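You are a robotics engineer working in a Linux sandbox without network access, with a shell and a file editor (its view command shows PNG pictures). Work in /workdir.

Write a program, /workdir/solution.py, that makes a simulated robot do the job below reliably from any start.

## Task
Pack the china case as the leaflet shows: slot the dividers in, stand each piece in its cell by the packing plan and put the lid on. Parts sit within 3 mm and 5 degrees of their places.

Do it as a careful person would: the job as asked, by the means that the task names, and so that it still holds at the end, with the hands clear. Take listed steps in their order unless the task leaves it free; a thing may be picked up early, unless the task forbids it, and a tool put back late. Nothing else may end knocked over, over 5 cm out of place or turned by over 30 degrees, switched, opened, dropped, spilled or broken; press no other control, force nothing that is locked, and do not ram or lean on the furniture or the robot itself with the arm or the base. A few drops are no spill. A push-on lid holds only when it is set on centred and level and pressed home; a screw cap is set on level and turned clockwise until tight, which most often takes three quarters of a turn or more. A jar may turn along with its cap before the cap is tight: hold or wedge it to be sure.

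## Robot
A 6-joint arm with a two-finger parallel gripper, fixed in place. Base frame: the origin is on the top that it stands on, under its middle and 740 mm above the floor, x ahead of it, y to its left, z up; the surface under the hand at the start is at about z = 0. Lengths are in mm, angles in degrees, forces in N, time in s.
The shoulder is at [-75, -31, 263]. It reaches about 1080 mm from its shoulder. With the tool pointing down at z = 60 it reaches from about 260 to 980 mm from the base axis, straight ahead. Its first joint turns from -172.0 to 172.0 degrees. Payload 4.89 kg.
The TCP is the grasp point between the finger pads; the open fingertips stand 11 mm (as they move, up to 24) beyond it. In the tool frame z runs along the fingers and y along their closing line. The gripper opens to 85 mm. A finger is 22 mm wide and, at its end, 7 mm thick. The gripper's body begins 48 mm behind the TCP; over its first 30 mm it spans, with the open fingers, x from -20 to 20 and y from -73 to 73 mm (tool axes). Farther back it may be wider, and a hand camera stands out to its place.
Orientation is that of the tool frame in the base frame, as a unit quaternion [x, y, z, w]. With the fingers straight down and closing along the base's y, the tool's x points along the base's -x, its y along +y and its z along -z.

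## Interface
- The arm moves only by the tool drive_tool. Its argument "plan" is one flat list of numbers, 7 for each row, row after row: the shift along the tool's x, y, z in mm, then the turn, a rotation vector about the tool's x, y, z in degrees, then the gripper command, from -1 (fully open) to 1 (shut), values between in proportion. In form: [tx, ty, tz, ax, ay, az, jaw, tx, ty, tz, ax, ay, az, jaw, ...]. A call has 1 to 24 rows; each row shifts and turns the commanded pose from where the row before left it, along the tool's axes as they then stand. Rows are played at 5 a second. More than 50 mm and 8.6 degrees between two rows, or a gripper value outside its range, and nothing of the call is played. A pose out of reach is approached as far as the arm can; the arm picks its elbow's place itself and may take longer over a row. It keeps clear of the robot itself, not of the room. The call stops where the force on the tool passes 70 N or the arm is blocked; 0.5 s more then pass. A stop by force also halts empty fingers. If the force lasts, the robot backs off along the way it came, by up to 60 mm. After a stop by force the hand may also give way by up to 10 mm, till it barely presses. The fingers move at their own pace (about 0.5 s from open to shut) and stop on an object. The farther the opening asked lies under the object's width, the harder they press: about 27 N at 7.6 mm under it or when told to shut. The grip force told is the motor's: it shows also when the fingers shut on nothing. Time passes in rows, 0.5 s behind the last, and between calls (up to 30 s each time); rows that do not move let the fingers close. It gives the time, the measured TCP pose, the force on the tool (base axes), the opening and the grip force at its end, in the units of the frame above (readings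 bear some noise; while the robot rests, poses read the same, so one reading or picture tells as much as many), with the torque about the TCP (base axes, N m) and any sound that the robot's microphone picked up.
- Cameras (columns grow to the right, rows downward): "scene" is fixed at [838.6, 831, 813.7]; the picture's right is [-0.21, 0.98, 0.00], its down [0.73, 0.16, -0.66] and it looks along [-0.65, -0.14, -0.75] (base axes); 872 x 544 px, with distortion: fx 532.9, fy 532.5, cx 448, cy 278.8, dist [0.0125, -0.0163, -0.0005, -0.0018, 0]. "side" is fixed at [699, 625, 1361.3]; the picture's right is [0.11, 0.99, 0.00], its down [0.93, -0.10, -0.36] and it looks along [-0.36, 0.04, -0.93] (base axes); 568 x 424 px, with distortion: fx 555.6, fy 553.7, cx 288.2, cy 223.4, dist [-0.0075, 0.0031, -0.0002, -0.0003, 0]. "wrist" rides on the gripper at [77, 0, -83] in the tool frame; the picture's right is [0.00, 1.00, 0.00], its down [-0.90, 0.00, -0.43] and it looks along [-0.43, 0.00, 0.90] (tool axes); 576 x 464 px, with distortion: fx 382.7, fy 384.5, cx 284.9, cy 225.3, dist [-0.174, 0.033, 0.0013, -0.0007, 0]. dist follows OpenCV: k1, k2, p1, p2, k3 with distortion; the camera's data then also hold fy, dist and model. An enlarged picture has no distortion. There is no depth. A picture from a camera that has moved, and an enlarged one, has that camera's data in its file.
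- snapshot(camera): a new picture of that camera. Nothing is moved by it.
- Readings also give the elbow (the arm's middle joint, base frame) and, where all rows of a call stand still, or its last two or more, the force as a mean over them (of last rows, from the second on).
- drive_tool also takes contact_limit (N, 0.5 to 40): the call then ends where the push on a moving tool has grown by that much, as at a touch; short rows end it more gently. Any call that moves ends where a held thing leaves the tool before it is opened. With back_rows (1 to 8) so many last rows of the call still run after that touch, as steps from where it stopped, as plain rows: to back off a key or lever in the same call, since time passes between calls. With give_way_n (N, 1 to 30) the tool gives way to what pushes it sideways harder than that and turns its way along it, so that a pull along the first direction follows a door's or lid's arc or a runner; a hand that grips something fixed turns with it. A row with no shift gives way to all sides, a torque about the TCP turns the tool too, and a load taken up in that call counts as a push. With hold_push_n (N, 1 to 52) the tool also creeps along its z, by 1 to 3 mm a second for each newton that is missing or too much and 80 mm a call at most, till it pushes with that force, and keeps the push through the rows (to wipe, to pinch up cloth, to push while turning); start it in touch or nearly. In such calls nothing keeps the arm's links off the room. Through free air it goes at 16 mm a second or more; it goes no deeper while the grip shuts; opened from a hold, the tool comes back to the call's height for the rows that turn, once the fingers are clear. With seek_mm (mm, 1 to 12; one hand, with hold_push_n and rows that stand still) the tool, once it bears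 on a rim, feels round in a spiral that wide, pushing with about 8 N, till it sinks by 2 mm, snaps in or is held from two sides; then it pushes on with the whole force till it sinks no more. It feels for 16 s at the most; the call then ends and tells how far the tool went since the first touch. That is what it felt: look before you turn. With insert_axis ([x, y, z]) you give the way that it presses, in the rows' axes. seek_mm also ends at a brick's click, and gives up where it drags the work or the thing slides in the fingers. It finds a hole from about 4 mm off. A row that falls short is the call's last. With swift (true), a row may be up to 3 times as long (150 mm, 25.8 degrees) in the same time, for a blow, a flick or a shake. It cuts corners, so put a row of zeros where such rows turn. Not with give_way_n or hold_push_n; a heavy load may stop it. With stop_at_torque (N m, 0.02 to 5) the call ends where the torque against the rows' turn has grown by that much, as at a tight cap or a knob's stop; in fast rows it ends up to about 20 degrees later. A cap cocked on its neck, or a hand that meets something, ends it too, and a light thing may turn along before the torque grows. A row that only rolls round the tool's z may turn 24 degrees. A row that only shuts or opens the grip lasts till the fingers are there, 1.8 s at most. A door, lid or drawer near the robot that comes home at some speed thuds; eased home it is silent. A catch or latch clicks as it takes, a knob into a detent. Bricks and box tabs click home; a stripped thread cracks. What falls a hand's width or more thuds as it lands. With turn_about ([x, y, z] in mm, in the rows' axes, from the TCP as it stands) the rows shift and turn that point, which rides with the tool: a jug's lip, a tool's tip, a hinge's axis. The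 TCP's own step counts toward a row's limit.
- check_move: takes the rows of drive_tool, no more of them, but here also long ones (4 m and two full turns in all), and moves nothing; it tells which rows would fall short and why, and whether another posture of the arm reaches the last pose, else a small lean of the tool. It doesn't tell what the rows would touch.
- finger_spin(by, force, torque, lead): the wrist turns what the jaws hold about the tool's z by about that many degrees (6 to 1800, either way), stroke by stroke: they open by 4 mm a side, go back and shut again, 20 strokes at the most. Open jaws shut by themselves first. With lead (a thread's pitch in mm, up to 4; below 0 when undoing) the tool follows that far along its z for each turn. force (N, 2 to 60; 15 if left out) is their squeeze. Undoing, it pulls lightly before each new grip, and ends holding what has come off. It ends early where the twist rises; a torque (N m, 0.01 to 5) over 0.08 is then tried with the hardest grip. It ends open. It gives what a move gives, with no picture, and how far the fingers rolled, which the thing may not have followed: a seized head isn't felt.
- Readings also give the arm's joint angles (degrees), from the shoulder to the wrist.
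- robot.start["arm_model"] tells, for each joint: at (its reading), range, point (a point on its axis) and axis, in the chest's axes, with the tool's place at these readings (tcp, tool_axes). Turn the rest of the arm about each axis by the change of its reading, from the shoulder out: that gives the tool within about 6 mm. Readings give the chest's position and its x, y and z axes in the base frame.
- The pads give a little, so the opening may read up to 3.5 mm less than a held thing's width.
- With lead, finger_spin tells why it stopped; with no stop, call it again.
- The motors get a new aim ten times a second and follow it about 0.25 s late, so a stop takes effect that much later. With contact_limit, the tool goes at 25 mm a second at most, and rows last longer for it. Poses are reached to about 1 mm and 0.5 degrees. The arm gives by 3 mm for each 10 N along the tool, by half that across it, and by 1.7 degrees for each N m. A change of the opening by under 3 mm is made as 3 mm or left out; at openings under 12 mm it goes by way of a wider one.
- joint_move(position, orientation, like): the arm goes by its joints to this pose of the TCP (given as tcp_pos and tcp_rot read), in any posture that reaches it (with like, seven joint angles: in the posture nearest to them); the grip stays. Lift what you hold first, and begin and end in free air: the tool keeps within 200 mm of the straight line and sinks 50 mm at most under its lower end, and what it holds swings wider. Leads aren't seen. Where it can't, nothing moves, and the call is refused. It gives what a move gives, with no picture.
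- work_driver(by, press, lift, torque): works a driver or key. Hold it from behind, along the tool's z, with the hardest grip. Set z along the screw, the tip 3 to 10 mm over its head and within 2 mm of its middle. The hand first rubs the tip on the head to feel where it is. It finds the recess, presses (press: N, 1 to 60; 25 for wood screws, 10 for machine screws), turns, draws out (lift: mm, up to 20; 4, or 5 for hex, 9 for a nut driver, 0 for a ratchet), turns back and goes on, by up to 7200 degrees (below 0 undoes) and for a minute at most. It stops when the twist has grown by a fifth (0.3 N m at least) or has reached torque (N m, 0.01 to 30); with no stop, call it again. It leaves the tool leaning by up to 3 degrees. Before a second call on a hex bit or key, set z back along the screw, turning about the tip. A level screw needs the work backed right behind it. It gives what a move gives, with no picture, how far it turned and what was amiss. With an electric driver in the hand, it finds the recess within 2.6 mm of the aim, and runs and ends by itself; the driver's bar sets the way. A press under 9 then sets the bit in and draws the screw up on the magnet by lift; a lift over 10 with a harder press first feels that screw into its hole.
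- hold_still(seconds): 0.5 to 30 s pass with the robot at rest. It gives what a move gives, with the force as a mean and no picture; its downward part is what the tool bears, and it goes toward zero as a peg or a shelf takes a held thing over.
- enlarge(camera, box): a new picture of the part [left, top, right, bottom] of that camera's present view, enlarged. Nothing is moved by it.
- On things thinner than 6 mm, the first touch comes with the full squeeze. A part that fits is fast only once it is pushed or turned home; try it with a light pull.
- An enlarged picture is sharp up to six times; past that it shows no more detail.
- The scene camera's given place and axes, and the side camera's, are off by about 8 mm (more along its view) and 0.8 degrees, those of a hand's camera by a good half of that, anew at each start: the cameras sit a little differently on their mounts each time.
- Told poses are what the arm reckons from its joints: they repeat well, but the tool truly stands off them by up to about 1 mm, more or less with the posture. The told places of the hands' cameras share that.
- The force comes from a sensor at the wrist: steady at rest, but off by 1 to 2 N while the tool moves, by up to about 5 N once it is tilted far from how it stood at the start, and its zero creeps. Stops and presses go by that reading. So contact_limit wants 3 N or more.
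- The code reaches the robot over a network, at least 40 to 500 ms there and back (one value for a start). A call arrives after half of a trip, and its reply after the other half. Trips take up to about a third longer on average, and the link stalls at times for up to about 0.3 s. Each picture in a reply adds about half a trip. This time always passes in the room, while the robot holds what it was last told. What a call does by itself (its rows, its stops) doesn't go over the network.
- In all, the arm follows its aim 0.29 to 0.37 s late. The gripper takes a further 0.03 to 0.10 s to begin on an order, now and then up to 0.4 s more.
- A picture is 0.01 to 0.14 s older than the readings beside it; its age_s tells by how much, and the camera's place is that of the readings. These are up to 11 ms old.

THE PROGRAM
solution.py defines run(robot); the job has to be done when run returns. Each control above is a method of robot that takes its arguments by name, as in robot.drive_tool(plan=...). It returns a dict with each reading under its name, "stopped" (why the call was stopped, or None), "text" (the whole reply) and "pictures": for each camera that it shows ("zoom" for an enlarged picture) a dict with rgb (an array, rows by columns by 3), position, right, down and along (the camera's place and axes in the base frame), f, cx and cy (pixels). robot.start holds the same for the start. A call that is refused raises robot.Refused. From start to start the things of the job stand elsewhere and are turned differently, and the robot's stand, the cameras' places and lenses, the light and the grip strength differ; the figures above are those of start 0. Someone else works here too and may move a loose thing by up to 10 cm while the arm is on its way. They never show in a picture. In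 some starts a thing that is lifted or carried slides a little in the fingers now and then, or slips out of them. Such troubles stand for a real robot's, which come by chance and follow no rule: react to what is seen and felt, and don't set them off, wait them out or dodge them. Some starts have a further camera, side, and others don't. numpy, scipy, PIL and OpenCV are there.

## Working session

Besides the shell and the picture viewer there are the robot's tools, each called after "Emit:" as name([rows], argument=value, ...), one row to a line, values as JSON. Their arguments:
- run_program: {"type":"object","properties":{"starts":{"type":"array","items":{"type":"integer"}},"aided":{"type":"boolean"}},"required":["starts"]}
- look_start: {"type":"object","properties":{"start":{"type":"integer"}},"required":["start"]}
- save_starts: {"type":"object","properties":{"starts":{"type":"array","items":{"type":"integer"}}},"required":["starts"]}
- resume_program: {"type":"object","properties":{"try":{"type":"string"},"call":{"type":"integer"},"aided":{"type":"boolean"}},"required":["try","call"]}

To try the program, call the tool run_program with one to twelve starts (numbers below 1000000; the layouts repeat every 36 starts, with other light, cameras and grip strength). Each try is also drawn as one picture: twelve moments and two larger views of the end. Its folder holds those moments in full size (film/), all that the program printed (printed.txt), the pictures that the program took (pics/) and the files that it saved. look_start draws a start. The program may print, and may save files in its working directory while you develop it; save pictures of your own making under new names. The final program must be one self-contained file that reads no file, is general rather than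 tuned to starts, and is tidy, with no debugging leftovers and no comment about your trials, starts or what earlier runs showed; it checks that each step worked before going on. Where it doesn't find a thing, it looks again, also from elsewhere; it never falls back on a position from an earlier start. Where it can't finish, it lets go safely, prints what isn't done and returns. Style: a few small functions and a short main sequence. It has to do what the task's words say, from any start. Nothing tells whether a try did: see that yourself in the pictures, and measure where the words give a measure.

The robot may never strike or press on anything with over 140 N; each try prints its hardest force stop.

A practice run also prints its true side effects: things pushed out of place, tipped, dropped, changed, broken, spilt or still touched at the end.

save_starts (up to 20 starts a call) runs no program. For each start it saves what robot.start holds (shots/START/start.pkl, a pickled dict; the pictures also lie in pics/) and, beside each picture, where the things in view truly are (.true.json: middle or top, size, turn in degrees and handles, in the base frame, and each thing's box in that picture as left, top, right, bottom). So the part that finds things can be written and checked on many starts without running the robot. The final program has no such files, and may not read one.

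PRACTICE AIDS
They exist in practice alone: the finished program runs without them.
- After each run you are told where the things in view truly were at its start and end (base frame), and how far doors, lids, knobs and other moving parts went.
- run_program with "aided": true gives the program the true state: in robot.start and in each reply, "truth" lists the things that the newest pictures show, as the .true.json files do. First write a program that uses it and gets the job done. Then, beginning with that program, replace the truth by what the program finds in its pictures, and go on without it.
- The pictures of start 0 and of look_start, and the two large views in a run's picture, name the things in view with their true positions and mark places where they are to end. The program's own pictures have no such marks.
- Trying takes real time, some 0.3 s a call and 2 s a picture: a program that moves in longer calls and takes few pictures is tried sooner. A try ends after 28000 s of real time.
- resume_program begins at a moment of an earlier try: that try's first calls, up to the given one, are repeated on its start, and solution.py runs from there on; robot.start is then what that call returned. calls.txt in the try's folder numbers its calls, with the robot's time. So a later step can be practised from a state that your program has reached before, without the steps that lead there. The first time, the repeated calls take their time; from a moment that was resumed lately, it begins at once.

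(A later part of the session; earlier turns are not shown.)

```bash
cd /workdir && cat dev/s5_hands.py dev/s6_job.py
```

```text
# ---------------------------------------------------------------- handling

TILTS = (0, -10, -20, 10, -30, 20, -38, 30, -45)
TURNS = np.array(sorted(range(-180, 180, 10), key=abs))
UP = np.array([0, 0, 1])


def grips(item, foot, headings):
    """Stances at which an upright item can be taken; the hand tilts only for want of reach or room."""
    return (grip_stance(place((*foot[:2], heading), item.pinch + [0, 0, foot[2]]), heading, tilt)
            for tilt in TILTS for heading in headings)


def approach(bench, stances, opening):
    """Open the fingers and bring them over the first stance that will do."""
    stance = bench.choose((s for s in stances if not any(alike(s, blocked) for blocked in bench.blocked)), opening, 3)
    note('approach', stance.position.round(), np.round(stance[1:]))
    bench.arm.set_opening(opening)
    bench.go(lifted(stance, 50))
    return stance


def take(bench, item, stance, lift=None, side=UP):
    """Come round an item from that side, grip it and lift it."""
    arm = bench.arm
    arm.move(stance._replace(position=stance.position + 45 * side))
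    unloaded = np.array(arm.reading['ft_force'])
    arm.feel_down(stance)
    if (arm.position - stance.position) @ side > 2.5:
        bench.blocked.append(stance)
        raise Setback(f'something is in the way at the {item.name}')
    if arm.reading['stopped'] or (arm.reading['ft_force'] - unloaded) @ side > 3.5:  # the fingers reach out as they shut
        note('WARN touching', item.name)
        arm.move(stance._replace(position=arm.position + 2 * side))
    least = item.width - 12 if item.pinch[2] < TIP else 0  # shut, the fingers would reach into what it lies on
    require(arm.grip(least) and -4.5 < arm.reading['opening'] - item.width < 1.7, f'the fingers missed the {item.name}')
    bench.held = item, stance
    note('gripped', item.name)
    require(arm.move(lifted(stance, lift or TRAVEL - stance.position[2]), step=20), f'the {item.name} slipped out of the fingers')


def take_piece(bench, kind, foot):
    """Take a standing piece, after a last look from close by."""
    arm, item = bench.arm, KINDS[kind].item
    stance = approach(bench, grips(item, foot, arm.stance.heading + TURNS), item.width + (11 if foot[2] else 16))
    view = arm.look()
    found = [seen.foot for seen in spot_pieces(view, foot, 45, 1.25)
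             if kind in lookalikes(view, seen.kind, seen.foot) and apart(seen.foot, foot) < 20]
    require(found, f'the {item.name} is no longer there')
    take(bench, item, grip_stance(found[0] + item.pinch, *stance[1:]))


def carry(bench, spot, turns):
    """Bring the held item to the case and look how it lies in the fingers. Gives the stance that seats it at spot."""
    arm, (item, taken) = bench.arm, bench.held

    def seat(heading, slid=np.zeros(4)):
        pinch = item.pinch - spin('y', -slid[3]) @ slid[:3] + [0, 0, spot[2]]
        return grip_stance(place((*place(bench.case, spot)[:2], heading), pinch), heading, taken.tilt + slid[3])

    headings = sorted(bench.case[2] + np.array(turns), key=lambda heading: abs(wrap(heading - taken.heading)))
    heading = bench.choose((at_height(seat(h), TRAVEL) for h in headings if abs(posture(seat(h))[1]) < 155), item.width).heading
    lens = attitude(Stance(None, 0, taken.tilt)) @ [77, 0, -83]
    ahead = lens[0] + (TRAVEL + lens[2] - RIM) * np.tan(np.radians(25 + taken.tilt))
    aside = PITCH / 2 * (-1) ** bench.setbacks  # no slot is in line with the item, and a new try has a new background
    bench.go(bench.choose((Stance(place((*bench.case[:2], heading), [-ahead * part, aside, TRAVEL + up]), heading, taken.tilt)
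                           for part in (1, .6, 0) for up in (0, 50)), item.width))
    view = arm.look()
    require(item is COVER or stands_still(view, bench.case), 'the case has moved')
    level = arm.axes @ attitude(Stance(None, 0, taken.tilt)).T
    slid, met = in_fingers(view, item, arm.position + PAD * arm.axes[:, 2], level)
    note('slid', item.name, slid.round(1), round(met, 2), taken.tilt)
    require(item.end or met > .55, f'the {item.name} does not sit right in the fingers')
    bench.go(at_height(seat(heading, slid), TRAVEL))
    return seat(heading, slid)


def insert(bench, seat, depth, spare):
    """Lower the held item into a snug seat this deep, feeling for the way in if it lands on the rim."""
    arm, over = bench.arm, lifted(seat, depth + 12)
    if arm.feel_down(over) > 2.5:
        return False
    arm.settle(over)
    left = arm.feel_down(lifted(seat, -2), step=2, force=3) - 2
    for size in (1, 1.6, 2.4):
        if left < spare or arm.reading['opening'] < 1.5:
            break
        arm.wiggle(size, seat)
        left = arm.feel_down(at_height(arm.stance, seat.position[2] - 2), step=2, force=3) - 2
        note('wiggled', size, round(left, 1))
    note('seated', round(left, 1))
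    return left < spare


def let_go(bench, spread=10):
    arm = bench.arm
    arm.set_opening(arm.reading['opening'] + spread)
    bench.held, bench.left_at = None, arm.position
    if arm.position[2] < TRAVEL:
        arm.move(at_height(arm.stance, TRAVEL), step=20)


def set_down(bench, seat):
    """Lower the held item until it stands at seat, and leave it there."""
    arm, name = bench.arm, bench.held[0].name
    if arm.position[2] > seat.position[2] + 10:
        require(arm.feel_down(lifted(seat, 7)) < 2.5, f'something is in the way of the {name}')
    arm.feel_down(lifted(seat, -7), step=1.5, force=3)
    note('placed', round(arm.position[2] - seat.position[2], 1))
    require(arm.reading['stopped'], f'the {name} finds no floor')
    let_go(bench)


def press(bench, point, heading):
    """Press on a point with the shut fingers. Gives how much too high it stays."""
    arm, aim = bench.arm, Stance(point + [0, 0, TIP], heading)
    arm.set_opening(0)
    aim = bench.choose((aim, aim._replace(heading=heading + 180)), 0, -5)
    bench.go(lifted(aim, 45))
    arm.feel_down(lifted(aim, 6), force=8)
    left = arm.feel_down(lifted(aim, -4), step=1, force=10) - 4
    arm.move(at_height(aim, TRAVEL), step=20)
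    note('pressed', round(left, 1))
    return left


def put_back(bench):
    """Return what is still held to where it was taken, and open the hand."""
    arm = bench.arm
    if bench.held and arm.grip():
        item, taken = bench.held
        arm.move(at_height(arm.stance, TRAVEL), step=10)
        bench.go(at_height(taken, TRAVEL))
        if item is LONG or item is SHORT:
            insert(bench, taken, 12, 3)
        arm.feel_down(lifted(taken, -3), step=3, force=6)
    let_go(bench, 14)
    arm.set_opening(85)


# ---------------------------------------------------------------- what has fallen

RIGHTING = ((0, -50), (0, -43), (180, 35), (0, -58), (180, 24))  # turn and tilt of grips that can stand a piece up
OVERHANG, LEAN = 44, 63


def lying_grips(item, pose, choices):
    return [grip_stance(place(pose, item.pinch), pose[2] + turn, *angles) for turn, *angles in choices]


def put_down(bench, seats):
    """Leave the held piece at the first of these seats that has room. Gives that spot."""
    seats = (s for s in seats if all(apart(s.position, blocked.position) > 60 for blocked in bench.blocked))
    seat = bench.choose(seats, bench.held[0].width + 10, 16)
    bench.blocked.append(seat)  # unless it works
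    bench.go(at_height(seat, TRAVEL))
    set_down(bench, seat)
    bench.blocked.pop()
    return (seat.position + PAD * attitude(seat)[:, 2]) * [1, 1, 0]


def make_room(bench, pose):
    """Set aside the pieces that stand too close to a fallen thing. True if there were any."""
    near = [seen for seen in bench.loose if apart(seen.foot, pose) < 88 and not seen.foot[2]]
    for seen in near:
        spots = [spot for spot in bench.bare_spots() if apart(spot, pose) > 130]
        bench.loose = [other for other in bench.loose if other is not seen]
        take_piece(bench, seen.kind, seen.foot)
        item, taken = bench.held
        seats = (grip_stance(spot + item.pinch, taken.heading + turn, taken.tilt) for spot in spots for turn in TURNS)
        bench.loose.append(seen._replace(foot=put_down(bench, seats)))
    return bool(near)


def take_fallen(bench, kind, pose):
    """Take a fallen piece near its top or, if it lies too close to something for that, by its middle or its ends."""
    def merit(way):
        item, stances = way
        rooms = [bench.room(descent(s), item.width + 14, obstacles) for s in stances if in_reach(s)]
        return min(max(rooms, default=-99), 3) - 9 * sum(alike(s, blocked) for s in stances for blocked in bench.blocked)

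    def slants(*turns):
        return [(turn, tilt, lean) for lean in (0, 12, -12) for tilt in (*TILTS, 38) for turn in turns]

    by_top, (_, height), obstacles = FALLEN[kind][1], KINDS[kind].circles[0], bench.obstacles()
    by_middle = by_top._replace(pinch=np.array([6, 0, 21]), width=42.5)
    by_ends = [by_top._replace(pinch=np.array([0, off, 21]), width=height + 2) for off in (10, -10)]
    item, stances = max((by_top, lying_grips(by_top, pose, (*RIGHTING, *slants(0, 180)))),
                        (by_middle, lying_grips(by_middle, pose, slants(0, 180))),
                        *((item, lying_grips(item, pose, slants(90, -90))) for item in by_ends), key=merit)
    take(bench, item, approach(bench, stances, item.width + 14))


def stand_up(bench, kind):
    """Stand a fallen piece on a bare spot and give that spot. One that lies badly is first laid down better."""
    for _ in range(4):
        pose, by_top = bench.find_fallen(kind)
        if make_room(bench, pose):
            bench.left_at = pose
            continue
        spots = bench.bare_spots()
        take_fallen(bench, kind, pose)
        (item, grip), obstacles = bench.held, bench.obstacles()
        turn, headings = round(grip.heading - pose[2]), grip.heading + TURNS
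        if (turn, grip.tilt) in RIGHTING and not grip.lean:
            tilt = grip.tilt + (SLOPE - 90 if turn else 90 - SLOPE)
            return put_down(bench, (grip_stance(spot + [0, 0, 61], heading, tilt) for spot in spots for heading in headings))
        handy = ((*spot[:2], heading) for spot in spots for heading in headings
                 for later in lying_grips(by_top, (*spot[:2], heading), RIGHTING[:1])
                 if abs(posture(later)[1]) < 140 and in_reach(later) and bench.room(descent(later), 60, obstacles) > 12)
        put_down(bench, (lying_grips(item, laid, [(turn, *grip[2:])])[0] for laid in handy))
    raise Setback(f'the {by_top.name} cannot be stood up')


def rests_on_lid(lid, length):
    """Poses of a flat divider that juts out over the lid's side, each with a grip on the faces of that end."""
    for turn, half, offset in ((90, 67, 85), (270, 67, 85), (0, 123, 42), (180, 123, 42)):
        for aside in (offset, -offset):
            for lean in (LEAN, -LEAN):
                frame = lid + [0, 0, turn]
                pinch = place(frame, [13 - OVERHANG - half, aside - 3 * np.sign(lean), 61])
                middle = place(frame, [length / 2 - OVERHANG - half, aside, 0])
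                yield (*middle[:2], frame[2] + 180 * (lean > 0), 42, 0, 0), grip_stance(pinch, frame[2], 0, lean)


def edge_grip(pose, flat, facing):
    """The grip across a fallen divider's long edges, square to it; the hand faces its way (1) or the other (-1)."""
    roll, pitch = np.multiply(pose[4:], facing)
    return grip_stance(place(pose, flat.pinch * [facing, 1, 1]), pose[2] + 180 * (facing < 0), -pitch, roll)


def rack_again(bench, item, row):
    """Stand a fallen divider in the rack. It is laid on the lid first, so that a finger gets under its end."""
    arm, length = bench.arm, np.ptp(item.bottom[:, 0])
    bench.find(LID)
    pose, flat = bench.find_fallen(item.name)
    ways = [(flat._replace(pinch=flat.pinch + [off, 0, 0]), facing)
            for off in (0, 20, -20, 40, -40, 65, -65, 95, -95) if abs(off) < length / 2 - 12 for facing in (1, -1)]
    stances = [edge_grip(pose, *way) for way in ways]
    rack, edges = bench.poses[RACK.name], approach(bench, stances, flat.width + 11)
    flat, facing = next(way for way, stance in zip(ways, stances) if stance is edges)
    rests = [(edge_grip(rest, flat, facing), faces) for rest, faces in rests_on_lid(bench.poses[LID.name], length)]
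    chosen = bench.choose((faces for rest, faces in rests if in_reach(rest)), 52, 6)
    rest = next(rest for rest, faces in rests if faces is chosen)
    take(bench, flat, edges)
    bench.go(at_height(rest, TRAVEL))
    set_down(bench, rest)
    back, by_its_end = -attitude(chosen)[:, 2], item._replace(pinch=np.array([13 - length / 2, 0, 45]))
    seat = bench.choose((grip_stance(place((*place(rack, [along, row, 0])[:2], heading), by_its_end.pinch), heading)
                         for along in (0, length / 2 - 120, 120 - length / 2) for heading in (rack[2], rack[2] + 180)), 18, 3)
    arm.set_opening(52)
    bench.go(chosen._replace(position=chosen.position + 45 * back))
    take(bench, by_its_end, chosen, side=back)
    bench.held = by_its_end, seat
    bench.go(at_height(seat, TRAVEL))
    insert(bench, seat, 16, 6)
    let_go(bench)


# ---------------------------------------------------------------- the job

DIAGONALS = (45, 135, 225, 315)


def views_of_case(bench):
    """Six views of the case from above, turning all round, and four of its long sides."""
    case, stops = bench.case, []
    above = Stance(np.array([*case[:2], ABOVE_ALL]), 0)
    for turn in range(-150, 151, 60):
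        stops.append([lifted(above._replace(heading=posture(above)[0] + turn), -down) for down in (0, 50, 100)])
    for side, back, height in ((90, 115, 200), (90, -10, 170), (-90, -10, 170), (-90, 115, 200)):
        stops.append([Stance(place(case + [0, 0, side + turn], [-back, 0, height + up]), case[2] + side + turn)
                      for up in (0, 50, 100) for turn in (0, 15, -15, 30, -30)])
    for stances in stops:
        bench.go(bench.choose(stances, 85))
        yield bench.arm.look()


def pin_cards(bench, views):
    """Note where the cards stand exactly, as the hand has to work close in front of them."""
    for card in (PLAN, LEAFLET):
        fits = [refine([view], card, bench.glimpse(view, card)[1], (20, 12, 6, 3)) for view in views]
        for pose, _, met in sorted(fits, key=lambda found: found[2][0]):
            note('card', card.name, pose.round(1), met.round(2))
            if met[0] > .55:
                bench.poses[card.name] = pose


def survey(bench):
    """Find the things, the side of the case that bears the label, and how the cameras truly sit."""
    arm = bench.arm
    arm.move(at_height(arm.stance, ABOVE_ALL))
    fixed = [arm.look(camera) for camera in bench.cameras]
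    for thing in (PLAN, LEAFLET, LID, RACK, CASE):
        score, pose = max((bench.glimpse(view, thing) for view in fixed), key=lambda found: found[0])
        note('glimpse', thing.name, round(score, 2), pose.round())
        if score > .45:
            bench.poses[thing.name] = pose
    bench.find(CASE, ABOVE_ALL)
    views = list(views_of_case(bench))
    case, mount, met = calibrate(views, bench.case)
    note('calibrate', case.round(2), mount.round(2), met.round(2))
    require(met.min() > .45, 'the case did not stay in its place')
    arm.mounts['wrist'][:] = mount
    pin_cards(bench, [view for view in fixed if align(view, case)])
    labels = [label_share(views, case + [0, 0, turn]) for turn in (0, 180)]
    note('labels', np.round(labels, 2))
    require(max(labels) > max(.1, 3 * min(labels)), 'the label on the case is not to be seen')
    bench.poses[CASE.name] = case + [0, 0, 180 * np.argmax(labels)]
    bench.find(LID)
    for view in views[:6]:
        bench.note_pieces(view)
    note('pieces', ' '.join('%s(%.0f,%.0f)' % (s.kind, *s.foot[:2]) for s in bench.loose))


def study_plan(bench):
    plans = (read_plan(view, bench.glimpse(view, PLAN)[1]) for view in bench.all_views())
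    bench.plan = next(filter(None, plans), None)
    require(bench.plan, 'the packing plan cannot be read')


def take_divider(bench, item):
    for _ in range(3):
        view = bench.find(RACK)
        bench.racked = spot_dividers(view, bench.poses[RACK.name])
        found = sorted((pose for seen, _, pose in bench.racked if seen is item), key=lambda pose: apart(pose, SHOULDER_AT))
        if found:
            bench.racked = [other for other in bench.racked if other[2] is not found[0]]
            pose = refine([view], item, found[0], (5, 3, 2, 1), (3, 3, 1))[0]
            return take(bench, item, approach(bench, grips(item, [*pose[:2], 0], (pose[2], pose[2] + 180)), item.width + 24))
        rack_again(bench, item, min(ROWS, key=[row for _, row, _ in bench.racked].count))
    raise Setback(f'the {item.name} does not stay in the rack')


def press_home(bench, item, point, heading):
    """Press a part that was put in place; if the fingers meet nothing there, it isn't fitted."""
    left = press(bench, place(bench.case, point), bench.case[2] + heading)
    if left < -2.5:
        bench.fitted.discard((item.name, *point))
    require(abs(left) < 1.8, f'the {item.name} is not home')


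def slot_divider(bench, item, along):
    point, turn = ((16, 0, RIM), 0) if item is LONG else ((along, 16, RIM), 90)
    bench.find(CASE)
    if (item.name, *point) not in bench.fitted:
        take_divider(bench, item)
        seat = carry(bench, [along, 0, FLOOR - 5], (turn, turn + 180))
        require(insert(bench, seat, RIM - FLOOR, 14), f'the {item.name} does not go into its slots')
        let_go(bench)
        bench.fitted.add((item.name, *point))
    press_home(bench, item, point, turn)


def bring_piece(bench, kind, cell):
    foot = bench.claim_piece(kind)
    take_piece(bench, kind, stand_up(bench, kind) if foot is None else foot)
    set_down(bench, carry(bench, [*cell, FLOOR], DIAGONALS))


def centre_piece(bench, item, foot, cell):
    """Ease a piece over to the middle of its cell."""
    stance = approach(bench, grips(item, foot, bench.case[2] + np.array(DIAGONALS)), item.width + 10)
    take(bench, item, stance, lift=5)
    seat = stance._replace(position=stance.position + bench.cell_floor(cell) - foot)
    bench.arm.move(lifted(seat, 5))
    set_down(bench, seat)


def pack_piece(bench, number):
    """Look into the piece's cell, and do what is wanting, until it stands in the middle."""
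    kind, cell = bench.plan[number]
    for allowed in (1.7, 1.7, 2, 2.3, 2.6):
        foot = piece_in_cell(bench.find(CASE), kind, bench.cell_floor(cell))
        bench.packed.discard(cell)
        if foot is None:
            bring_piece(bench, kind, cell)
        elif apart(foot, bench.cell_floor(cell)) > allowed:
            centre_piece(bench, KINDS[kind].item, foot, cell)
        else:
            bench.loose = [seen for seen in bench.loose if apart(seen.foot, foot) > 28]
            return bench.packed.add(cell)
    raise Setback(f'the {KINDS[kind].item.name} does not stay in the middle of its cell')


def take_lid(bench):
    """Lift the lid. If it lies under the edge of the robot's stand, it is drawn out from there first."""
    bench.find(LID)
    arm, pose = bench.arm, bench.poses[LID.name]
    stance = approach(bench, grips(COVER, [*pose[:2], 0], (pose[2], pose[2] + 180)), COVER.width + 20)
    take(bench, COVER, stance, lift=20)
    obstacles = bench.obstacles()
    aside = (stance._replace(position=stance.position + place((0, 0, bearing), [by, 0, 0]))
             for by in range(0, 90, 10) for bearing in range(0, 360, 30))
    clear = roomy(aside, lambda s: bench.room(line(s, at_height(s, TRAVEL), 8), COVER.width, obstacles), 16, -np.inf)
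    stance = next(filter(bench.reaches, clear), stance)
    note('drawn', (stance.position - bench.held[1].position).round())
    bench.held = COVER, stance
    still_held = arm.move(lifted(stance, 20), step=10) and arm.move(at_height(stance, TRAVEL), step=20)
    require(still_held, 'the lid slipped out of the fingers')


def close_lid(bench):
    point = (0, 0, SHOULDER + 66)
    if (COVER.name, *point) not in bench.fitted:
        view = bench.find(CASE)
        feet = [(piece_in_cell(view, kind, bench.cell_floor(cell)), bench.cell_floor(cell)) for kind, cell in bench.plan]
        for number, (foot, middle) in enumerate(feet):
            if foot is None or apart(foot, middle) > 2.1:
                pack_piece(bench, number)
        take_lid(bench)
        require(insert(bench, carry(bench, [0, 0, SHOULDER], (0, 180)), RIM - SHOULDER, 3), 'the lid does not go on')
        let_go(bench, 20)
        del bench.poses[LID.name]
        bench.fitted.add((COVER.name, *point))
    press_home(bench, COVER, point, 0)


def persist(bench, step, *details):
    """Do a step. After a setback: free the hand, look round there and try again. Gives the last setback, if any."""
    setback, bench.blocked = None, []
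    for bench.setbacks in range(7):
        try:
            if setback:
                put_back(bench)
                if bench.plan:
                    bench.note_pieces(bench.look_at(bench.arm.position, 280, bench.arm.stance.heading))
            return step(bench, *details)
        except (Setback, ValueError, cv2.error) as error:  # the latter two: a picture that nothing can be fitted to
            note('SETBACK', error)
            setback = error
    return setback


def withdraw(bench):
    """End with the hand open, empty and clear."""
    arm = bench.arm
    try:
        put_back(bench)
    except Setback:
        arm.feel_down(at_height(arm.stance, TIP), step=3, force=6)
        let_go(bench)
    arm.move(at_height(arm.stance, ABOVE_ALL))


STEPS = [('finding the things', survey), ('reading the plan', study_plan), (LONG.name, slot_divider, LONG, 0),
         *((SHORT.name, slot_divider, SHORT, along) for along in (-PITCH, 0, PITCH)),
         *((KINDS[kind].item.name, pack_piece, number) for number, kind in enumerate(CONTENTS)),
         (COVER.name, close_lid)]


def run(robot):
    bench = Bench(robot)
    for done, (_, *step) in enumerate(STEPS):
        setback = persist(bench, *step)
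        if setback:
            print(f'Stopped, as {setback}. Not done: {", ".join(name for name, *_ in STEPS[done:])}.')
            break
    withdraw(bench)
```

Emit:
run_program(starts=[5004,5005,5006,5007,5008,5009,5010,5011,5012,5013,5014,5015], aided=true)

```text
start 5004: the program ran to its end; ended at 622 s after 563 calls; force stops 0; side effects: none; picture: runs/044_start5004/film.png
truly, at the start (base frame, mm): china case middle [216.0, 609.0, 25.0], turned 21.0 degrees; long divider middle [-112.0, 492.0, 26.0], turned 47.0 degrees; short divider middle [-110.0, 391.0, 26.0], turned 47.0 degrees; short divider middle [-11.0, 499.0, 26.0], turned 47.0 degrees; short divider middle [-87.0, 469.0, 26.0], turned 47.0 degrees; egg cup middle [430.0, 762.0, 31.0], turned -52.0 degrees; egg cup middle [463.0, 902.0, 31.0], turned -154.0 degrees; egg cup middle [390.0, 708.0, 31.0], turned 134.0 degrees; egg cup middle [310.0, 931.0, 31.0], turned -59.0 degrees; cordial cup middle [354.0, 818.0, 32.0], turned -110.0 degrees; cordial cup middle [529.0, 834.0, 32.0], turned -7.0 degrees; salt shaker middle [64.0, 776.0, 33.0], turned -25.0 degrees; pepper shaker middle [176.0, 841.0, 33.0], turned 147.0 degrees; china case lid middle [93.0, 326.0, 33.0], turned 53.0 degrees
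truly, at the end (base frame, mm): china case middle [218.0, 610.0, 25.0], turned 21.0 degrees; long divider middle [218.0, 609.0, 29.0], turned 21.0 degrees; short divider middle [167.0, 589.0, 29.0], turned 111.0 degrees; short divider middle [271.0, 629.0, 29.0], turned 111.0 degrees; short divider middle [219.0, 610.0, 29.0], turned 111.0 degrees; egg cup middle [287.0, 667.0, 39.0], turned -7.0 degrees; egg cup middle [131.0, 606.0, 39.0], turned -69.0 degrees; egg cup middle [235.0, 646.0, 39.0], turned 179.0 degrees; egg cup middle [203.0, 573.0, 39.0], turned -11.0 degrees; cordial cup middle [151.0, 554.0, 40.0], turned -65.0 degrees; cordial cup middle [255.0, 594.0, 40.0], turned 38.0 degrees; salt shaker middle [306.0, 614.0, 41.0], turned 20.0 degrees; pepper shaker middle [182.0, 626.0, 41.0], turned -168.0 degrees; china case lid middle [218.0, 610.0, 73.0], turned 21.0 degrees

start 5005: the program ran to its end; ended at 570 s after 509 calls; force stops 0; side effects: none; picture: runs/044_start5005/film.png
truly, at the start (base frame, mm): china case middle [542.0, -221.0, 25.0], turned -48.0 degrees; long divider middle [542.0, 49.0, 26.0], turned -50.0 degrees; short divider middle [441.0, 60.0, 26.0], turned -50.0 degrees; short divider middle [535.0, -52.0, 26.0], turned -50.0 degrees; short divider middle [515.0, 26.0, 26.0], turned -50.0 degrees; egg cup middle [663.0, -111.0, 31.0], turned -85.0 degrees; egg cup middle [642.0, -519.0, 31.0], turned -30.0 degrees; egg cup middle [766.0, -291.0, 31.0], turned 85.0 degrees; egg cup middle [752.0, -149.0, 31.0], turned -65.0 degrees; cordial cup middle [479.0, -379.0, 32.0], turned -37.0 degrees; cordial cup middle [913.0, -405.0, 32.0], turned -143.0 degrees; salt shaker middle [750.0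, -460.0, 33.0], turned 139.0 degrees; pepper shaker middle [445.0, -468.0, 33.0], turned -177.0 degrees; china case lid middle [284.0, -14.0, 33.0], turned -41.0 degrees; leaflet middle [645.0, 199.0, 133.0], turned -49.0 degrees; divider rack middle [515.0, 26.0, 9.0], turned -50.0 degrees
truly, at the end (base frame, mm): china case middle [542.0, -221.0, 25.0], turned -48.0 degrees; long divider middle [542.0, -221.0, 29.0], turned 132.0 degrees; short divider middle [504.0, -179.0, 29.0], turned -138.0 degrees; short divider middle [579.0, -262.0, 29.0], turned -138.0 degrees; short divider middle [542.0, -221.0, 29.0], turned -138.0 degrees; egg cup middle [618.0, -264.0, 39.0], turned -130.0 degrees; egg cup middle [505.0, -139.0, 39.0], turned -75.0 degrees; egg cup middle [582.0, -223.0, 39.0], turned 126.0 degrees; egg cup middle [503.0, -218.0, 39.0], turned -21.0 degrees; cordial cup middle [465.0, -176.0, 40.0], turned -81.0 degrees; cordial cup middle [539.0, -258.0, 40.0], turned 169.0 degrees; salt shaker middle [578.0, -302.0, 41.0], turned -175.0 degrees; pepper shaker middle [544.0, -182.0, 41.0], turned -135.0 degrees; china case lid middle [542.0, -221.0, 73.0], turned -48.0 degrees; divider rack middle [515.0, 26.0, 9.0], turned -50.0 degrees

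start 5006: the program ran to its end; ended at 628 s after 514 calls; force stops 0; side effects: none; picture: runs/044_start5006/film.png
truly, at the start (base frame, mm): china case middle [503.0, -250.0, 25.0], turned -138.0 degrees; long divider middle [470.0, 36.0, 26.0], turned -64.0 degrees; short divider middle [375.0, 70.0, 26.0], turned -64.0 degrees; short divider middle [440.0, -61.0, 26.0], turned -64.0 degrees; short divider middle [439.0, 20.0, 26.0], turned -64.0 degrees; egg cup middle [656.0, -286.0, 31.0], turned 64.0 degrees; egg cup middle [652.0, -556.0, 31.0], turned 36.0 degrees; egg cup middle [554.0, -402.0, 31.0], turned 121.0 degrees; egg cup middle [837.0, -555.0, 31.0], turned 27.0 degrees; cordial cup middle [611.0, -507.0, 32.0], turned -47.0 degrees; cordial cup middle [896.0, -451.0, 32.0], turned -5.0 degrees; salt shaker middle [796.0, -443.0, 33.0], turned -133.0 degrees; pepper shaker middle [713.0, -217.0, 33.0], turned -24.0 degrees; china case lid middle [264.0, -170.0, 33.0], turned -38.0 degrees
truly, at the end (base frame, mm): china case middle [504.0, -249.0, 25.0], turned -137.0 degrees; long divider middle [505.0, -250.0, 29.0], turned -137.0 degrees; short divider middle [546.0, -211.0, 29.0], turned 133.0 degrees; short divider middle [464.0, -287.0, 29.0], turned 133.0 degrees; short divider middle [505.0, -250.0, 29.0], turned 133.0 degrees; egg cup middle [461.0, -327.0, 39.0], turned 19.0 degrees; egg cup middle [585.0, -213.0, 39.0], turned -9.0 degrees; egg cup middle [506.0, -209.0, 39.0], turned 170.0 degrees; egg cup middle [503.0, -289.0, 39.0], turned 8.0 degrees; cordial cup middle [464.0, -247.0, 40.0], turned -2.0 degrees; cordial cup middle [548.0, -172.0, 40.0], turned -31.0 degrees; salt shaker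 middle [423.0, -286.0, 41.0], turned -88.0 degrees; pepper shaker middle [543.0, -251.0, 41.0], turned 21.0 degrees; china case lid middle [504.0, -249.0, 73.0], turned 43.0 degrees; divider rack middle [438.0, 20.0, 9.0], turned -64.0 degrees

start 5007: the program ran to its end; ended at 1115 s after 944 calls; force stops 0; side effects: none; picture: runs/044_start5007/film.png
truly, at the start (base frame, mm): china case middle [590.0, -160.0, 25.0], turned 41.0 degrees; long divider middle [549.0, 143.0, 26.0], turned -52.0 degrees; short divider middle [449.0, 157.0, 26.0], turned -52.0 degrees; short divider middle [539.0, 43.0, 26.0], turned -52.0 degrees; short divider middle [521.0, 122.0, 26.0], turned -52.0 degrees; egg cup middle [895.0, -209.0, 31.0], turned -78.0 degrees; egg cup middle [808.0, -639.0, 31.0], turned 176.0 degrees; egg cup middle [723.0, -529.0, 31.0], turned 168.0 degrees; egg cup middle [1055.0, -330.0, 31.0], turned -158.0 degrees; cordial cup middle [795.0, -394.0, 32.0], turned 42.0 degrees; cordial cup middle [814.0, -496.0, 32.0], turned -75.0 degrees; salt shaker middle [915.0, -486.0, 33.0], turned 41.0 degrees; pepper shaker middle [762.0, -328.0, 33.0], turned 115.0 degrees; china case lid middle [375.0, -41.0, 33.0], turned -21.0 degrees; divider rack middle [521.0, 122.0, 9.0], turned -52.0 degrees
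truly, at the end (base frame, mm): china case middle [589.0, -159.0, 25.0], turned 41.0 degrees; long divider middle [589.0, -160.0, 29.0], turned -139.0 degrees; short divider middle [547.0, -197.0, 29.0], turned 131.0 degrees; short divider middle [632.0, -123.0, 29.0], turned 131.0 degrees; short divider middle [589.0, -159.0, 29.0], turned 131.0 degrees; egg cup middle [633.0, -81.0, 39.0], turned 140.0 degrees; egg cup middle [508.0, -193.0, 39.0], turned -174.0 degrees; egg cup middle [586.0, -198.0, 39.0], turned -148.0 degrees; egg cup middle [591.0, -119.0, 39.0], turned -163.0 degrees; cordial cup middle [544.0, -234.0, 40.0], turned -3.0 degrees; cordial cup middle [629.0, -161.0, 40.0], turned -110.0 degrees; salt shaker middle [671.0, -126.0, 41.0], turned -3.0 degrees; pepper shaker middle [550.0, -156.0, 41.0], turned 159.0 degrees; china case lid middle [589.0, -158.0, 73.0], turned 41.0 degrees; divider rack middle [520.0, 121.0, 9.0], turned -52.0 degrees

start 5008: the program ran to its end; ended at 690 s after 605 calls; force stops 0; side effects: none; picture: runs/044_start5008/film.png
truly, at the start (base frame, mm): china case middle [390.0, -418.0, 25.0], turned 3.0 degrees; long divider middle [508.0, -150.0, 26.0], turned -83.0 degrees; short divider middle [430.0, -86.0, 26.0], turned -83.0 degrees; short divider middle [447.0, -231.0, 26.0], turned -83.0 degrees; short divider middle [473.0, -154.0, 26.0], turned -83.0 degrees; egg cup middle [328.0, -787.0, 31.0], turned -23.0 degrees; egg cup middle [246.0, -895.0, 31.0], turned -26.0 degrees; egg cup middle [200.0, -493.0, 31.0], turned 171.0 degrees; egg cup middle [221.0, -755.0, 31.0], turned -16.0 degrees; cordial cup middle [180.0, -597.0, 32.0], turned 111.0 degrees; cordial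 cup middle [85.0, -439.0, 32.0], turned 77.0 degrees; salt shaker middle [548.0, -567.0, 33.0], turned -85.0 degrees; pepper shaker middle [278.0, -603.0, 33.0], turned 153.0 degrees; china case lid middle [311.0, -147.0, 33.0], turned -95.0 degrees
truly, at the end (base frame, mm): china case middle [390.0, -419.0, 25.0], turned 3.0 degrees; long divider middle [390.0, -419.0, 29.0], turned 3.0 degrees; short divider middle [333.0, -421.0, 29.0], turned -87.0 degrees; short divider middle [445.0, -416.0, 29.0], turned -87.0 degrees; short divider middle [390.0, -418.0, 29.0], turned -87.0 degrees; egg cup middle [472.0, -387.0, 39.0], turned -59.0 degrees; egg cup middle [304.0, -396.0, 39.0], turned -60.0 degrees; egg cup middle [416.0, -390.0, 39.0], turned 116.0 degrees; egg cup middle [363.0, -449.0, 39.0], turned -52.0 degrees; cordial cup middle [418.0, -445.0, 40.0], turned 55.0 degrees; cordial cup middle [308.0, -452.0, 40.0], turned 33.0 degrees; salt shaker middle [475.0, -442.0, 41.0], turned -130.0 degrees; pepper shaker middle [360.0, -392.0, 41.0], turned 119.0 degrees; china case lid middle [390.0, -419.0, 73.0], turned -177.0 degrees; leaflet middle [663.0, -271.0, 133.0], turned -90.0 degrees; divider rack middle [473.0, -154.0, 9.0], turned -83.0 degrees

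start 5009: the program ran to its end; ended at 655 s after 556 calls; force stops 0; side effects: none; picture: runs/044_start5009/film.png
truly, at the start (base frame, mm): china case middle [577.0, -242.0, 25.0], turned -160.0 degrees; long divider middle [552.0, 106.0, 26.0], turned -71.0 degrees; short divider middle [462.0, 152.0, 26.0], turned -71.0 degrees; short divider middle [509.0, 14.0, 26.0], turned -71.0 degrees; short divider middle [519.0, 94.0, 26.0], turned -71.0 degrees; egg cup middle [746.0, -344.0, 31.0], turned 4.0 degrees; egg cup middle [899.0, -210.0, 31.0], turned -112.0 degrees; egg cup middle [822.0, -395.0, 31.0], turned 115.0 degrees; egg cup middle [916.0, -486.0, 31.0], turned -2.0 degrees; cordial cup middle [999.0, -427.0, 32.0], turned -76.0 degrees; cordial cup middle [917.0, -314.0, 32.0], turned 97.0 degrees; salt shaker middle [575.0, -481.0, 33.0], turned -141.0 degrees; pepper shaker middle [800.0, -156.0, 33.0], turned 63.0 degrees; china case lid middle [315.0, -120.0, 33.0], turned -28.0 degrees; divider rack middle [519.0, 94.0, 9.0], turned -71.0 degrees; leaflet middle [768.0, 159.0, 133.0], turned -46.0 degrees
truly, at the end (base frame, mm): china case middle [577.0, -242.0, 25.0], turned -160.0 degrees; long divider middle [576.0, -242.0, 29.0], turned -160.0 degrees; short divider middle [629.0, -222.0, 29.0], turned -70.0 degrees; short divider middle [576.0, -242.0, 29.0], turned -70.0 degrees; short divider middle [524.0, -261.0, 29.0], turned -70.0 degrees; egg cup middle [507.0, -298.0, 39.0], turned 48.0 degrees; egg cup middle [664.0, -239.0, 39.0], turned -67.0 degrees; egg cup middle [562.0, -278.0, 39.0], turned 65.0 degrees; egg cup middle [593.0, -206.0, 39.0], turned 84.0 degrees; cordial cup middle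 [541.0, -226.0, 40.0], turned -7.0 degrees; cordial cup middle [646.0, -186.0, 40.0], turned 111.0 degrees; salt shaker middle [488.0, -245.0, 41.0], turned -96.0 degrees; pepper shaker middle [614.0, -259.0, 41.0], turned 18.0 degrees; china case lid middle [576.0, -243.0, 73.0], turned 20.0 degrees

start 5010: the program ran to its end; ended at 767 s after 539 calls; force stops 0; side effects: none; picture: runs/044_start5010/film.png
truly, at the start (base frame, mm): china case middle [641.0, -166.0, 25.0], turned -55.0 degrees; long divider middle [510.0, 178.0, 26.0], turned -52.0 degrees; short divider middle [410.0, 193.0, 26.0], turned -52.0 degrees; short divider middle [500.0, 78.0, 26.0], turned -52.0 degrees; short divider middle [483.0, 157.0, 26.0], turned -52.0 degrees; egg cup middle [695.0, -569.0, 31.0], turned -12.0 degrees; egg cup middle [859.0, -402.0, 31.0], turned 35.0 degrees; egg cup middle [531.0, -342.0, 31.0], turned 21.0 degrees; egg cup middle [960.0, -402.0, 31.0], turned -56.0 degrees; cordial cup middle [487.0, -449.0, 32.0], turned 116.0 degrees; cordial cup middle [430.0, -290.0, 32.0], turned -33.0 degrees; salt shaker middle [728.0, -390.0, 33.0], turned -18.0 degrees; pepper shaker middle [883.0, -211.0, 33.0], turned -92.0 degrees; china case lid middle [315.0, -69.0, 33.0], turned -66.0 degrees; leaflet middle [747.0, 179.0, 133.0], turned -44.0 degrees
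truly, at the end (base frame, mm): china case middle [642.0, -166.0, 25.0], turned -55.0 degrees; long divider middle [642.0, -166.0, 29.0], turned 125.0 degrees; short divider middle [610.0, -121.0, 29.0], turned 35.0 degrees; short divider middle [643.0, -166.0, 29.0], turned 35.0 degrees; short divider middle [675.0, -212.0, 29.0], turned 35.0 degrees; egg cup middle [616.0, -82.0, 39.0], turned 33.0 degrees; egg cup middle [713.0, -220.0, 39.0], turned -10.0 degrees; egg cup middle [680.0, -173.0, 39.0], turned -23.0 degrees; egg cup middle [604.0, -160.0, 39.0], turned -99.0 degrees; cordial cup middle [634.0, -205.0, 40.0], turned 160.0 degrees; cordial cup middle [570.0, -114.0, 40.0], turned 11.0 degrees; salt shaker middle [667.0, -252.0, 41.0], turned -63.0 degrees; pepper shaker middle [649.0, -128.0, 41.0], turned -48.0 degrees; china case lid middle [642.0, -167.0, 73.0], turned -55.0 degrees; leaflet middle [747.0, 179.0, 133.0], turned -44.0 degrees

start 5011: the program ran to its end; ended at 970 s after 674 calls; force stops 0; side effects: none; picture: runs/044_start5011/film.png
truly, at the start (base frame, mm): china case middle [578.0, -140.0, 25.0], turned -45.0 degrees; long divider middle [484.0, 157.0, 26.0], turned -40.0 degrees; short divider middle [383.0, 151.0, 26.0], turned -40.0 degrees; short divider middle [494.0, 57.0, 26.0], turned -40.0 degrees; short divider middle [461.0, 130.0, 26.0], turned -40.0 degrees; egg cup middle [470.0, -215.0, 31.0], turned 22.0 degrees; egg cup middle [647.0, -356.0, 31.0], turned 4.0 degrees; egg cup middle [858.0, -399.0, 31.0], turned -29.0 degrees; egg cup middle [723.0, -131.0, 31.0], turned -33.0 degrees; cordial cup middle [789.0, -261.0, 32.0], turned -15.0 degrees; cordial cup middle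 [820.0, -136.0, 32.0], turned -175.0 degrees; salt shaker middle [907.0, -242.0, 33.0], turned 135.0 degrees; pepper shaker middle [911.0, -346.0, 33.0], turned 18.0 degrees; china case lid middle [308.0, -17.0, 33.0], turned -66.0 degrees; divider rack middle [461.0, 130.0, 9.0], turned -40.0 degrees; leaflet middle [623.0, 266.0, 133.0], turned -51.0 degrees
truly, at the end (base frame, mm): china case middle [578.0, -140.0, 25.0], turned -46.0 degrees; long divider middle [577.0, -141.0, 29.0], turned 134.0 degrees; short divider middle [539.0, -101.0, 29.0], turned 44.0 degrees; short divider middle [616.0, -181.0, 29.0], turned 44.0 degrees; short divider middle [577.0, -141.0, 29.0], turned 44.0 degrees; egg cup middle [537.0, -60.0, 39.0], turned -23.0 degrees; egg cup middle [655.0, -180.0, 39.0], turned -40.0 degrees; egg cup middle [616.0, -140.0, 39.0], turned 1.0 degrees; egg cup middle [538.0, -140.0, 39.0], turned -37.0 degrees; cordial cup middle [577.0, -181.0, 40.0], turned 30.0 degrees; cordial cup middle [497.0, -99.0, 40.0], turned 143.0 degrees; salt shaker middle [616.0, -221.0, 41.0], turned -180.0 degrees; pepper shaker middle [578.0, -101.0, 41.0], turned 12.0 degrees; china case lid middle [578.0, -141.0, 73.0], turned -46.0 degrees; packing plan middle [900.0, -12.0, 113.0], turned -45.0 degrees; divider rack middle [461.0, 130.0, 9.0], turned -40.0 degrees

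start 5012: the program ran to its end; ended at 785 s after 538 calls; force stops 0; side effects: none; picture: runs/044_start5012/film.png
truly, at the start (base frame, mm): china case middle [624.0, -154.0, 25.0], turned 31.0 degrees; long divider middle [559.0, 122.0, 26.0], turned -63.0 degrees; short divider middle [463.0, 154.0, 26.0], turned -63.0 degrees; short divider middle [530.0, 25.0, 26.0], turned -63.0 degrees; short divider middle [528.0, 106.0, 26.0], turned -63.0 degrees; egg cup middle [746.0, -17.0, 31.0], turned -65.0 degrees; egg cup middle [771.0, -286.0, 31.0], turned -134.0 degrees; egg cup middle [841.0, -162.0, 31.0], turned -15.0 degrees; egg cup middle [883.0, -300.0, 31.0], turned -94.0 degrees; cordial cup middle [768.0, -418.0, 32.0], turned 75.0 degrees; cordial cup middle [763.0, -529.0, 32.0], turned 174.0 degrees; salt shaker middle [843.0, -624.0, 33.0], turned 116.0 degrees; pepper shaker middle [853.0, -463.0, 33.0], turned 151.0 degrees; china case lid middle [368.0, -21.0, 33.0], turned -32.0 degrees; divider rack middle [528.0, 106.0, 9.0], turned -63.0 degrees; leaflet middle [784.0, 148.0, 133.0], turned -45.0 degrees
truly, at the end (base frame, mm): china case middle [627.0, -153.0, 25.0], turned 31.0 degrees; long divider middle [627.0, -153.0, 29.0], turned -149.0 degrees; short divider middle [579.0, -182.0, 29.0], turned -59.0 degrees; short divider middle [627.0, -153.0, 29.0], turned -59.0 degrees; short divider middle [674.0, -124.0, 29.0], turned -59.0 degrees; egg cup middle [540.0, -172.0, 39.0], turned -109.0 degrees; egg cup middle [683.0, -87.0, 39.0], turned -178.0 degrees; egg cup middle [618.0, -192.0, 39.0], turned -61.0 degrees; egg cup middle [636.0, -116.0, 39.0], turned -139.0 degrees; cordial cup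 middle [569.0, -220.0, 40.0], turned 29.0 degrees; cordial cup middle [665.0, -163.0, 40.0], turned 130.0 degrees; salt shaker middle [714.0, -133.0, 41.0], turned 71.0 degrees; pepper shaker middle [587.0, -144.0, 41.0], turned 103.0 degrees; china case lid middle [627.0, -153.0, 73.0], turned 31.0 degrees; leaflet middle [784.0, 148.0, 133.0], turned -45.0 degrees; divider rack middle [528.0, 106.0, 9.0], turned -63.0 degrees

start 5013: the program ran to its end; ended at 818 s after 566 calls; force stops 0; side effects: none; picture: runs/044_start5013/film.png
truly, at the start (base frame, mm): china case middle [568.0, -203.0, 25.0], turned 19.0 degrees; long divider middle [511.0, 139.0, 26.0], turned -56.0 degrees; short divider middle [412.0, 161.0, 26.0], turned -56.0 degrees; short divider middle [493.0, 39.0, 26.0], turned -56.0 degrees; short divider middle [481.0, 120.0, 26.0], turned -56.0 degrees; egg cup middle [596.0, -428.0, 31.0], turned -37.0 degrees; egg cup middle [795.0, -319.0, 31.0], turned 140.0 degrees; egg cup middle [930.0, -379.0, 31.0], turned -37.0 degrees; egg cup middle [711.0, -77.0, 31.0], turned -76.0 degrees; cordial cup middle [836.0, -247.0, 32.0], turned -174.0 degrees; cordial cup middle [675.0, -323.0, 32.0], turned 75.0 degrees; salt shaker middle [824.0, -462.0, 33.0], turned -77.0 degrees; pepper shaker middle [1014.0, -366.0, 33.0], turned -51.0 degrees; china case lid middle [293.0, -27.0, 33.0], turned -38.0 degrees; leaflet middle [686.0, 207.0, 133.0], turned -43.0 degrees; divider rack middle [481.0, 120.0, 9.0], turned -56.0 degrees
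truly, at the end (base frame, mm): china case middle [569.0, -206.0, 25.0], turned 19.0 degrees; long divider middle [569.0, -206.0, 29.0], turned 19.0 degrees; short divider middle [516.0, -224.0, 29.0], turned -71.0 degrees; short divider middle [569.0, -207.0, 29.0], turned -71.0 degrees; short divider middle [622.0, -188.0, 29.0], turned -71.0 degrees; egg cup middle [638.0, -152.0, 39.0], turned -82.0 degrees; egg cup middle [481.0, -208.0, 39.0], turned 95.0 degrees; egg cup middle [586.0, -172.0, 39.0], turned -81.0 degrees; egg cup middle [552.0, -242.0, 39.0], turned -121.0 degrees; cordial cup middle [605.0, -224.0, 40.0], turned 144.0 degrees; cordial cup middle [499.0, -261.0, 40.0], turned 30.0 degrees; salt shaker middle [656.0, -205.0, 41.0], turned -124.0 degrees; pepper shaker middle [533.0, -190.0, 41.0], turned 23.0 degrees; china case lid middle [569.0, -205.0, 73.0], turned 19.0 degrees

start 5014: the program ran to its end; ended at 620 s after 513 calls; force stops 0; side effects: none; picture: runs/044_start5014/film.png
truly, at the start (base frame, mm): china case middle [593.0, -168.0, 25.0], turned -41.0 degrees; long divider middle [484.0, 165.0, 26.0], turned -46.0 degrees; short divider middle [383.0, 169.0, 26.0], turned -46.0 degrees; short divider middle [484.0, 63.0, 26.0], turned -46.0 degrees; short divider middle [459.0, 140.0, 26.0], turned -46.0 degrees; egg cup middle [962.0, -295.0, 31.0], turned 172.0 degrees; egg cup middle [911.0, -444.0, 31.0], turned -41.0 degrees; egg cup middle [819.0, -513.0, 31.0], turned -107.0 degrees; egg cup middle [1054.0, -324.0, 31.0], turned -172.0 degrees; cordial cup middle [685.0, -402.0, 32.0], turned -52.0 degrees; cordial cup middle [598.0, -354.0, 32.0], turned 67.0 degrees; salt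 shaker middle [851.0, -317.0, 33.0], turned 164.0 degrees; pepper shaker middle [428.0, -193.0, 33.0], turned 110.0 degrees; china case lid middle [349.0, -24.0, 33.0], turned -37.0 degrees; divider rack middle [459.0, 140.0, 9.0], turned -46.0 degrees; leaflet middle [737.0, 176.0, 133.0], turned -42.0 degrees
truly, at the end (base frame, mm): china case middle [594.0, -167.0, 25.0], turned -41.0 degrees; long divider middle [593.0, -168.0, 29.0], turned 139.0 degrees; short divider middle [551.0, -130.0, 29.0], turned -131.0 degrees; short divider middle [635.0, -204.0, 29.0], turned -131.0 degrees; short divider middle [593.0, -167.0, 29.0], turned -131.0 degrees; egg cup middle [550.0, -90.0, 39.0], turned 137.0 degrees; egg cup middle [676.0, -200.0, 39.0], turned -56.0 degrees; egg cup middle [633.0, -165.0, 39.0], turned -92.0 degrees; egg cup middle [554.0, -169.0, 39.0], turned -157.0 degrees; cordial cup middle [598.0, -206.0, 40.0], turned -97.0 degrees; cordial cup middle [512.0, -133.0, 40.0], turned 112.0 degrees; salt shaker middle [639.0, -242.0, 41.0], turned -151.0 degrees; pepper shaker middle [592.0, -128.0, 41.0], turned 65.0 degrees; china case lid middle [595.0, -167.0, 73.0], turned -41.0 degrees; leaflet middle [737.0, 176.0, 133.0], turned -42.0 degrees

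start 5015: the program ran to its end; ended at 853 s after 669 calls; force stops 0; side effects: none; picture: runs/044_start5015/film.png
truly, at the start (base frame, mm): china case middle [552.0, -96.0, 25.0], turned -134.0 degrees; long divider middle [443.0, 134.0, 26.0], turned -37.0 degrees; short divider middle [343.0, 122.0, 26.0], turned -37.0 degrees; short divider middle [459.0, 34.0, 26.0], turned -37.0 degrees; short divider middle [422.0, 106.0, 26.0], turned -37.0 degrees; egg cup middle [890.0, -260.0, 31.0], turned 50.0 degrees; egg cup middle [541.0, -427.0, 31.0], turned -126.0 degrees; egg cup middle [775.0, -478.0, 31.0], turned -10.0 degrees; egg cup middle [757.0, -115.0, 31.0], turned 130.0 degrees; cordial cup middle [695.0, -320.0, 32.0], turned 55.0 degrees; cordial cup middle [868.0, -394.0, 32.0], turned 97.0 degrees; salt shaker middle [605.0, -276.0, 33.0], turned -91.0 degrees; pepper shaker middle [789.0, -183.0, 33.0], turned 63.0 degrees; china case lid middle [280.0, -21.0, 33.0], turned -36.0 degrees
truly, at the end (base frame, mm): china case middle [554.0, -94.0, 25.0], turned -134.0 degrees; long divider middle [553.0, -94.0, 29.0], turned 46.0 degrees; short divider middle [592.0, -54.0, 29.0], turned -44.0 degrees; short divider middle [515.0, -134.0, 29.0], turned 136.0 degrees; short divider middle [553.0, -94.0, 29.0], turned 136.0 degrees; egg cup middle [631.0, -54.0, 39.0], turned 95.0 degrees; egg cup middle [516.0, -175.0, 39.0], turned -171.0 degrees; egg cup middle [554.0, -135.0, 39.0], turned 36.0 degrees; egg cup middle [552.0, -54.0, 39.0], turned 87.0 degrees; cordial cup middle [591.0, -13.0, 40.0], turned 11.0 degrees; cordial cup middle [514.0, -97.0, 40.0], turned 53.0 degrees; pepper shaker middle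 [594.0, -95.0, 41.0], turned 104.0 degrees; china case lid middle [554.0, -95.0, 73.0], turned 46.0 degrees; divider rack middle [418.0, 98.0, 9.0], turned -39.0 degrees; leaflet middle [643.0, 273.0, 133.0], turned -48.0 degrees
```

```bash
cd /workdir; python3 dev/ver.py 044
```

```text
5004 n8+4 piece 1.5 div 1.6 lid 0.0 z73 tilt 0 | 289:yellow egg cup is no longer there
5005 n8+4 piece 2.7 div 0.8 lid 0.0 z73 tilt 0 | 
5006 n8+4 piece 1.8 div 1.4 lid 0.0 z73 tilt 0 | 
5007 n8+4 piece 2.0 div 1.3 lid 1.0 z73 tilt 0 | 53:case did not stay in its place; 104:case did not stay in its place; 359:yellow egg cup SLIP; 552:blue egg cup SLIP; 677:pepper shaker SLIP
5008 n8+4 piece 1.5 div 1.4 lid 0.0 z73 tilt 0 | 258:short divider SLIP
5009 n8+4 piece 1.7 div 1.1 lid 1.4 z73 tilt 0 | 116:short divider SLIP
5010 n8+4 piece 1.3 div 1.0 lid 1.0 z73 tilt 0 | 305:blue egg cup is no longer there
5011 n8+4 piece 2.8 div 1.4 lid 1.0 z73 tilt 0 | 244:yellow egg cup SLIP
5012 n8+4 piece 2.0 div 1.0 lid 0.0 z73 tilt 0 | 
5013 n8+4 piece 1.6 div 1.0 lid 1.0 z73 tilt 0 | 482:cordial cup is no longer there
5014 n8+4 piece 1.3 div 1.4 lid 1.0 z73 tilt 0 | 
5015 n8+4 piece 2.3 div 1.0 lid 1.0 z73 tilt 0 | 134:short divider does not go into its slots; 230:short divider does not go into its slots; 310:short divider SLIP
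```

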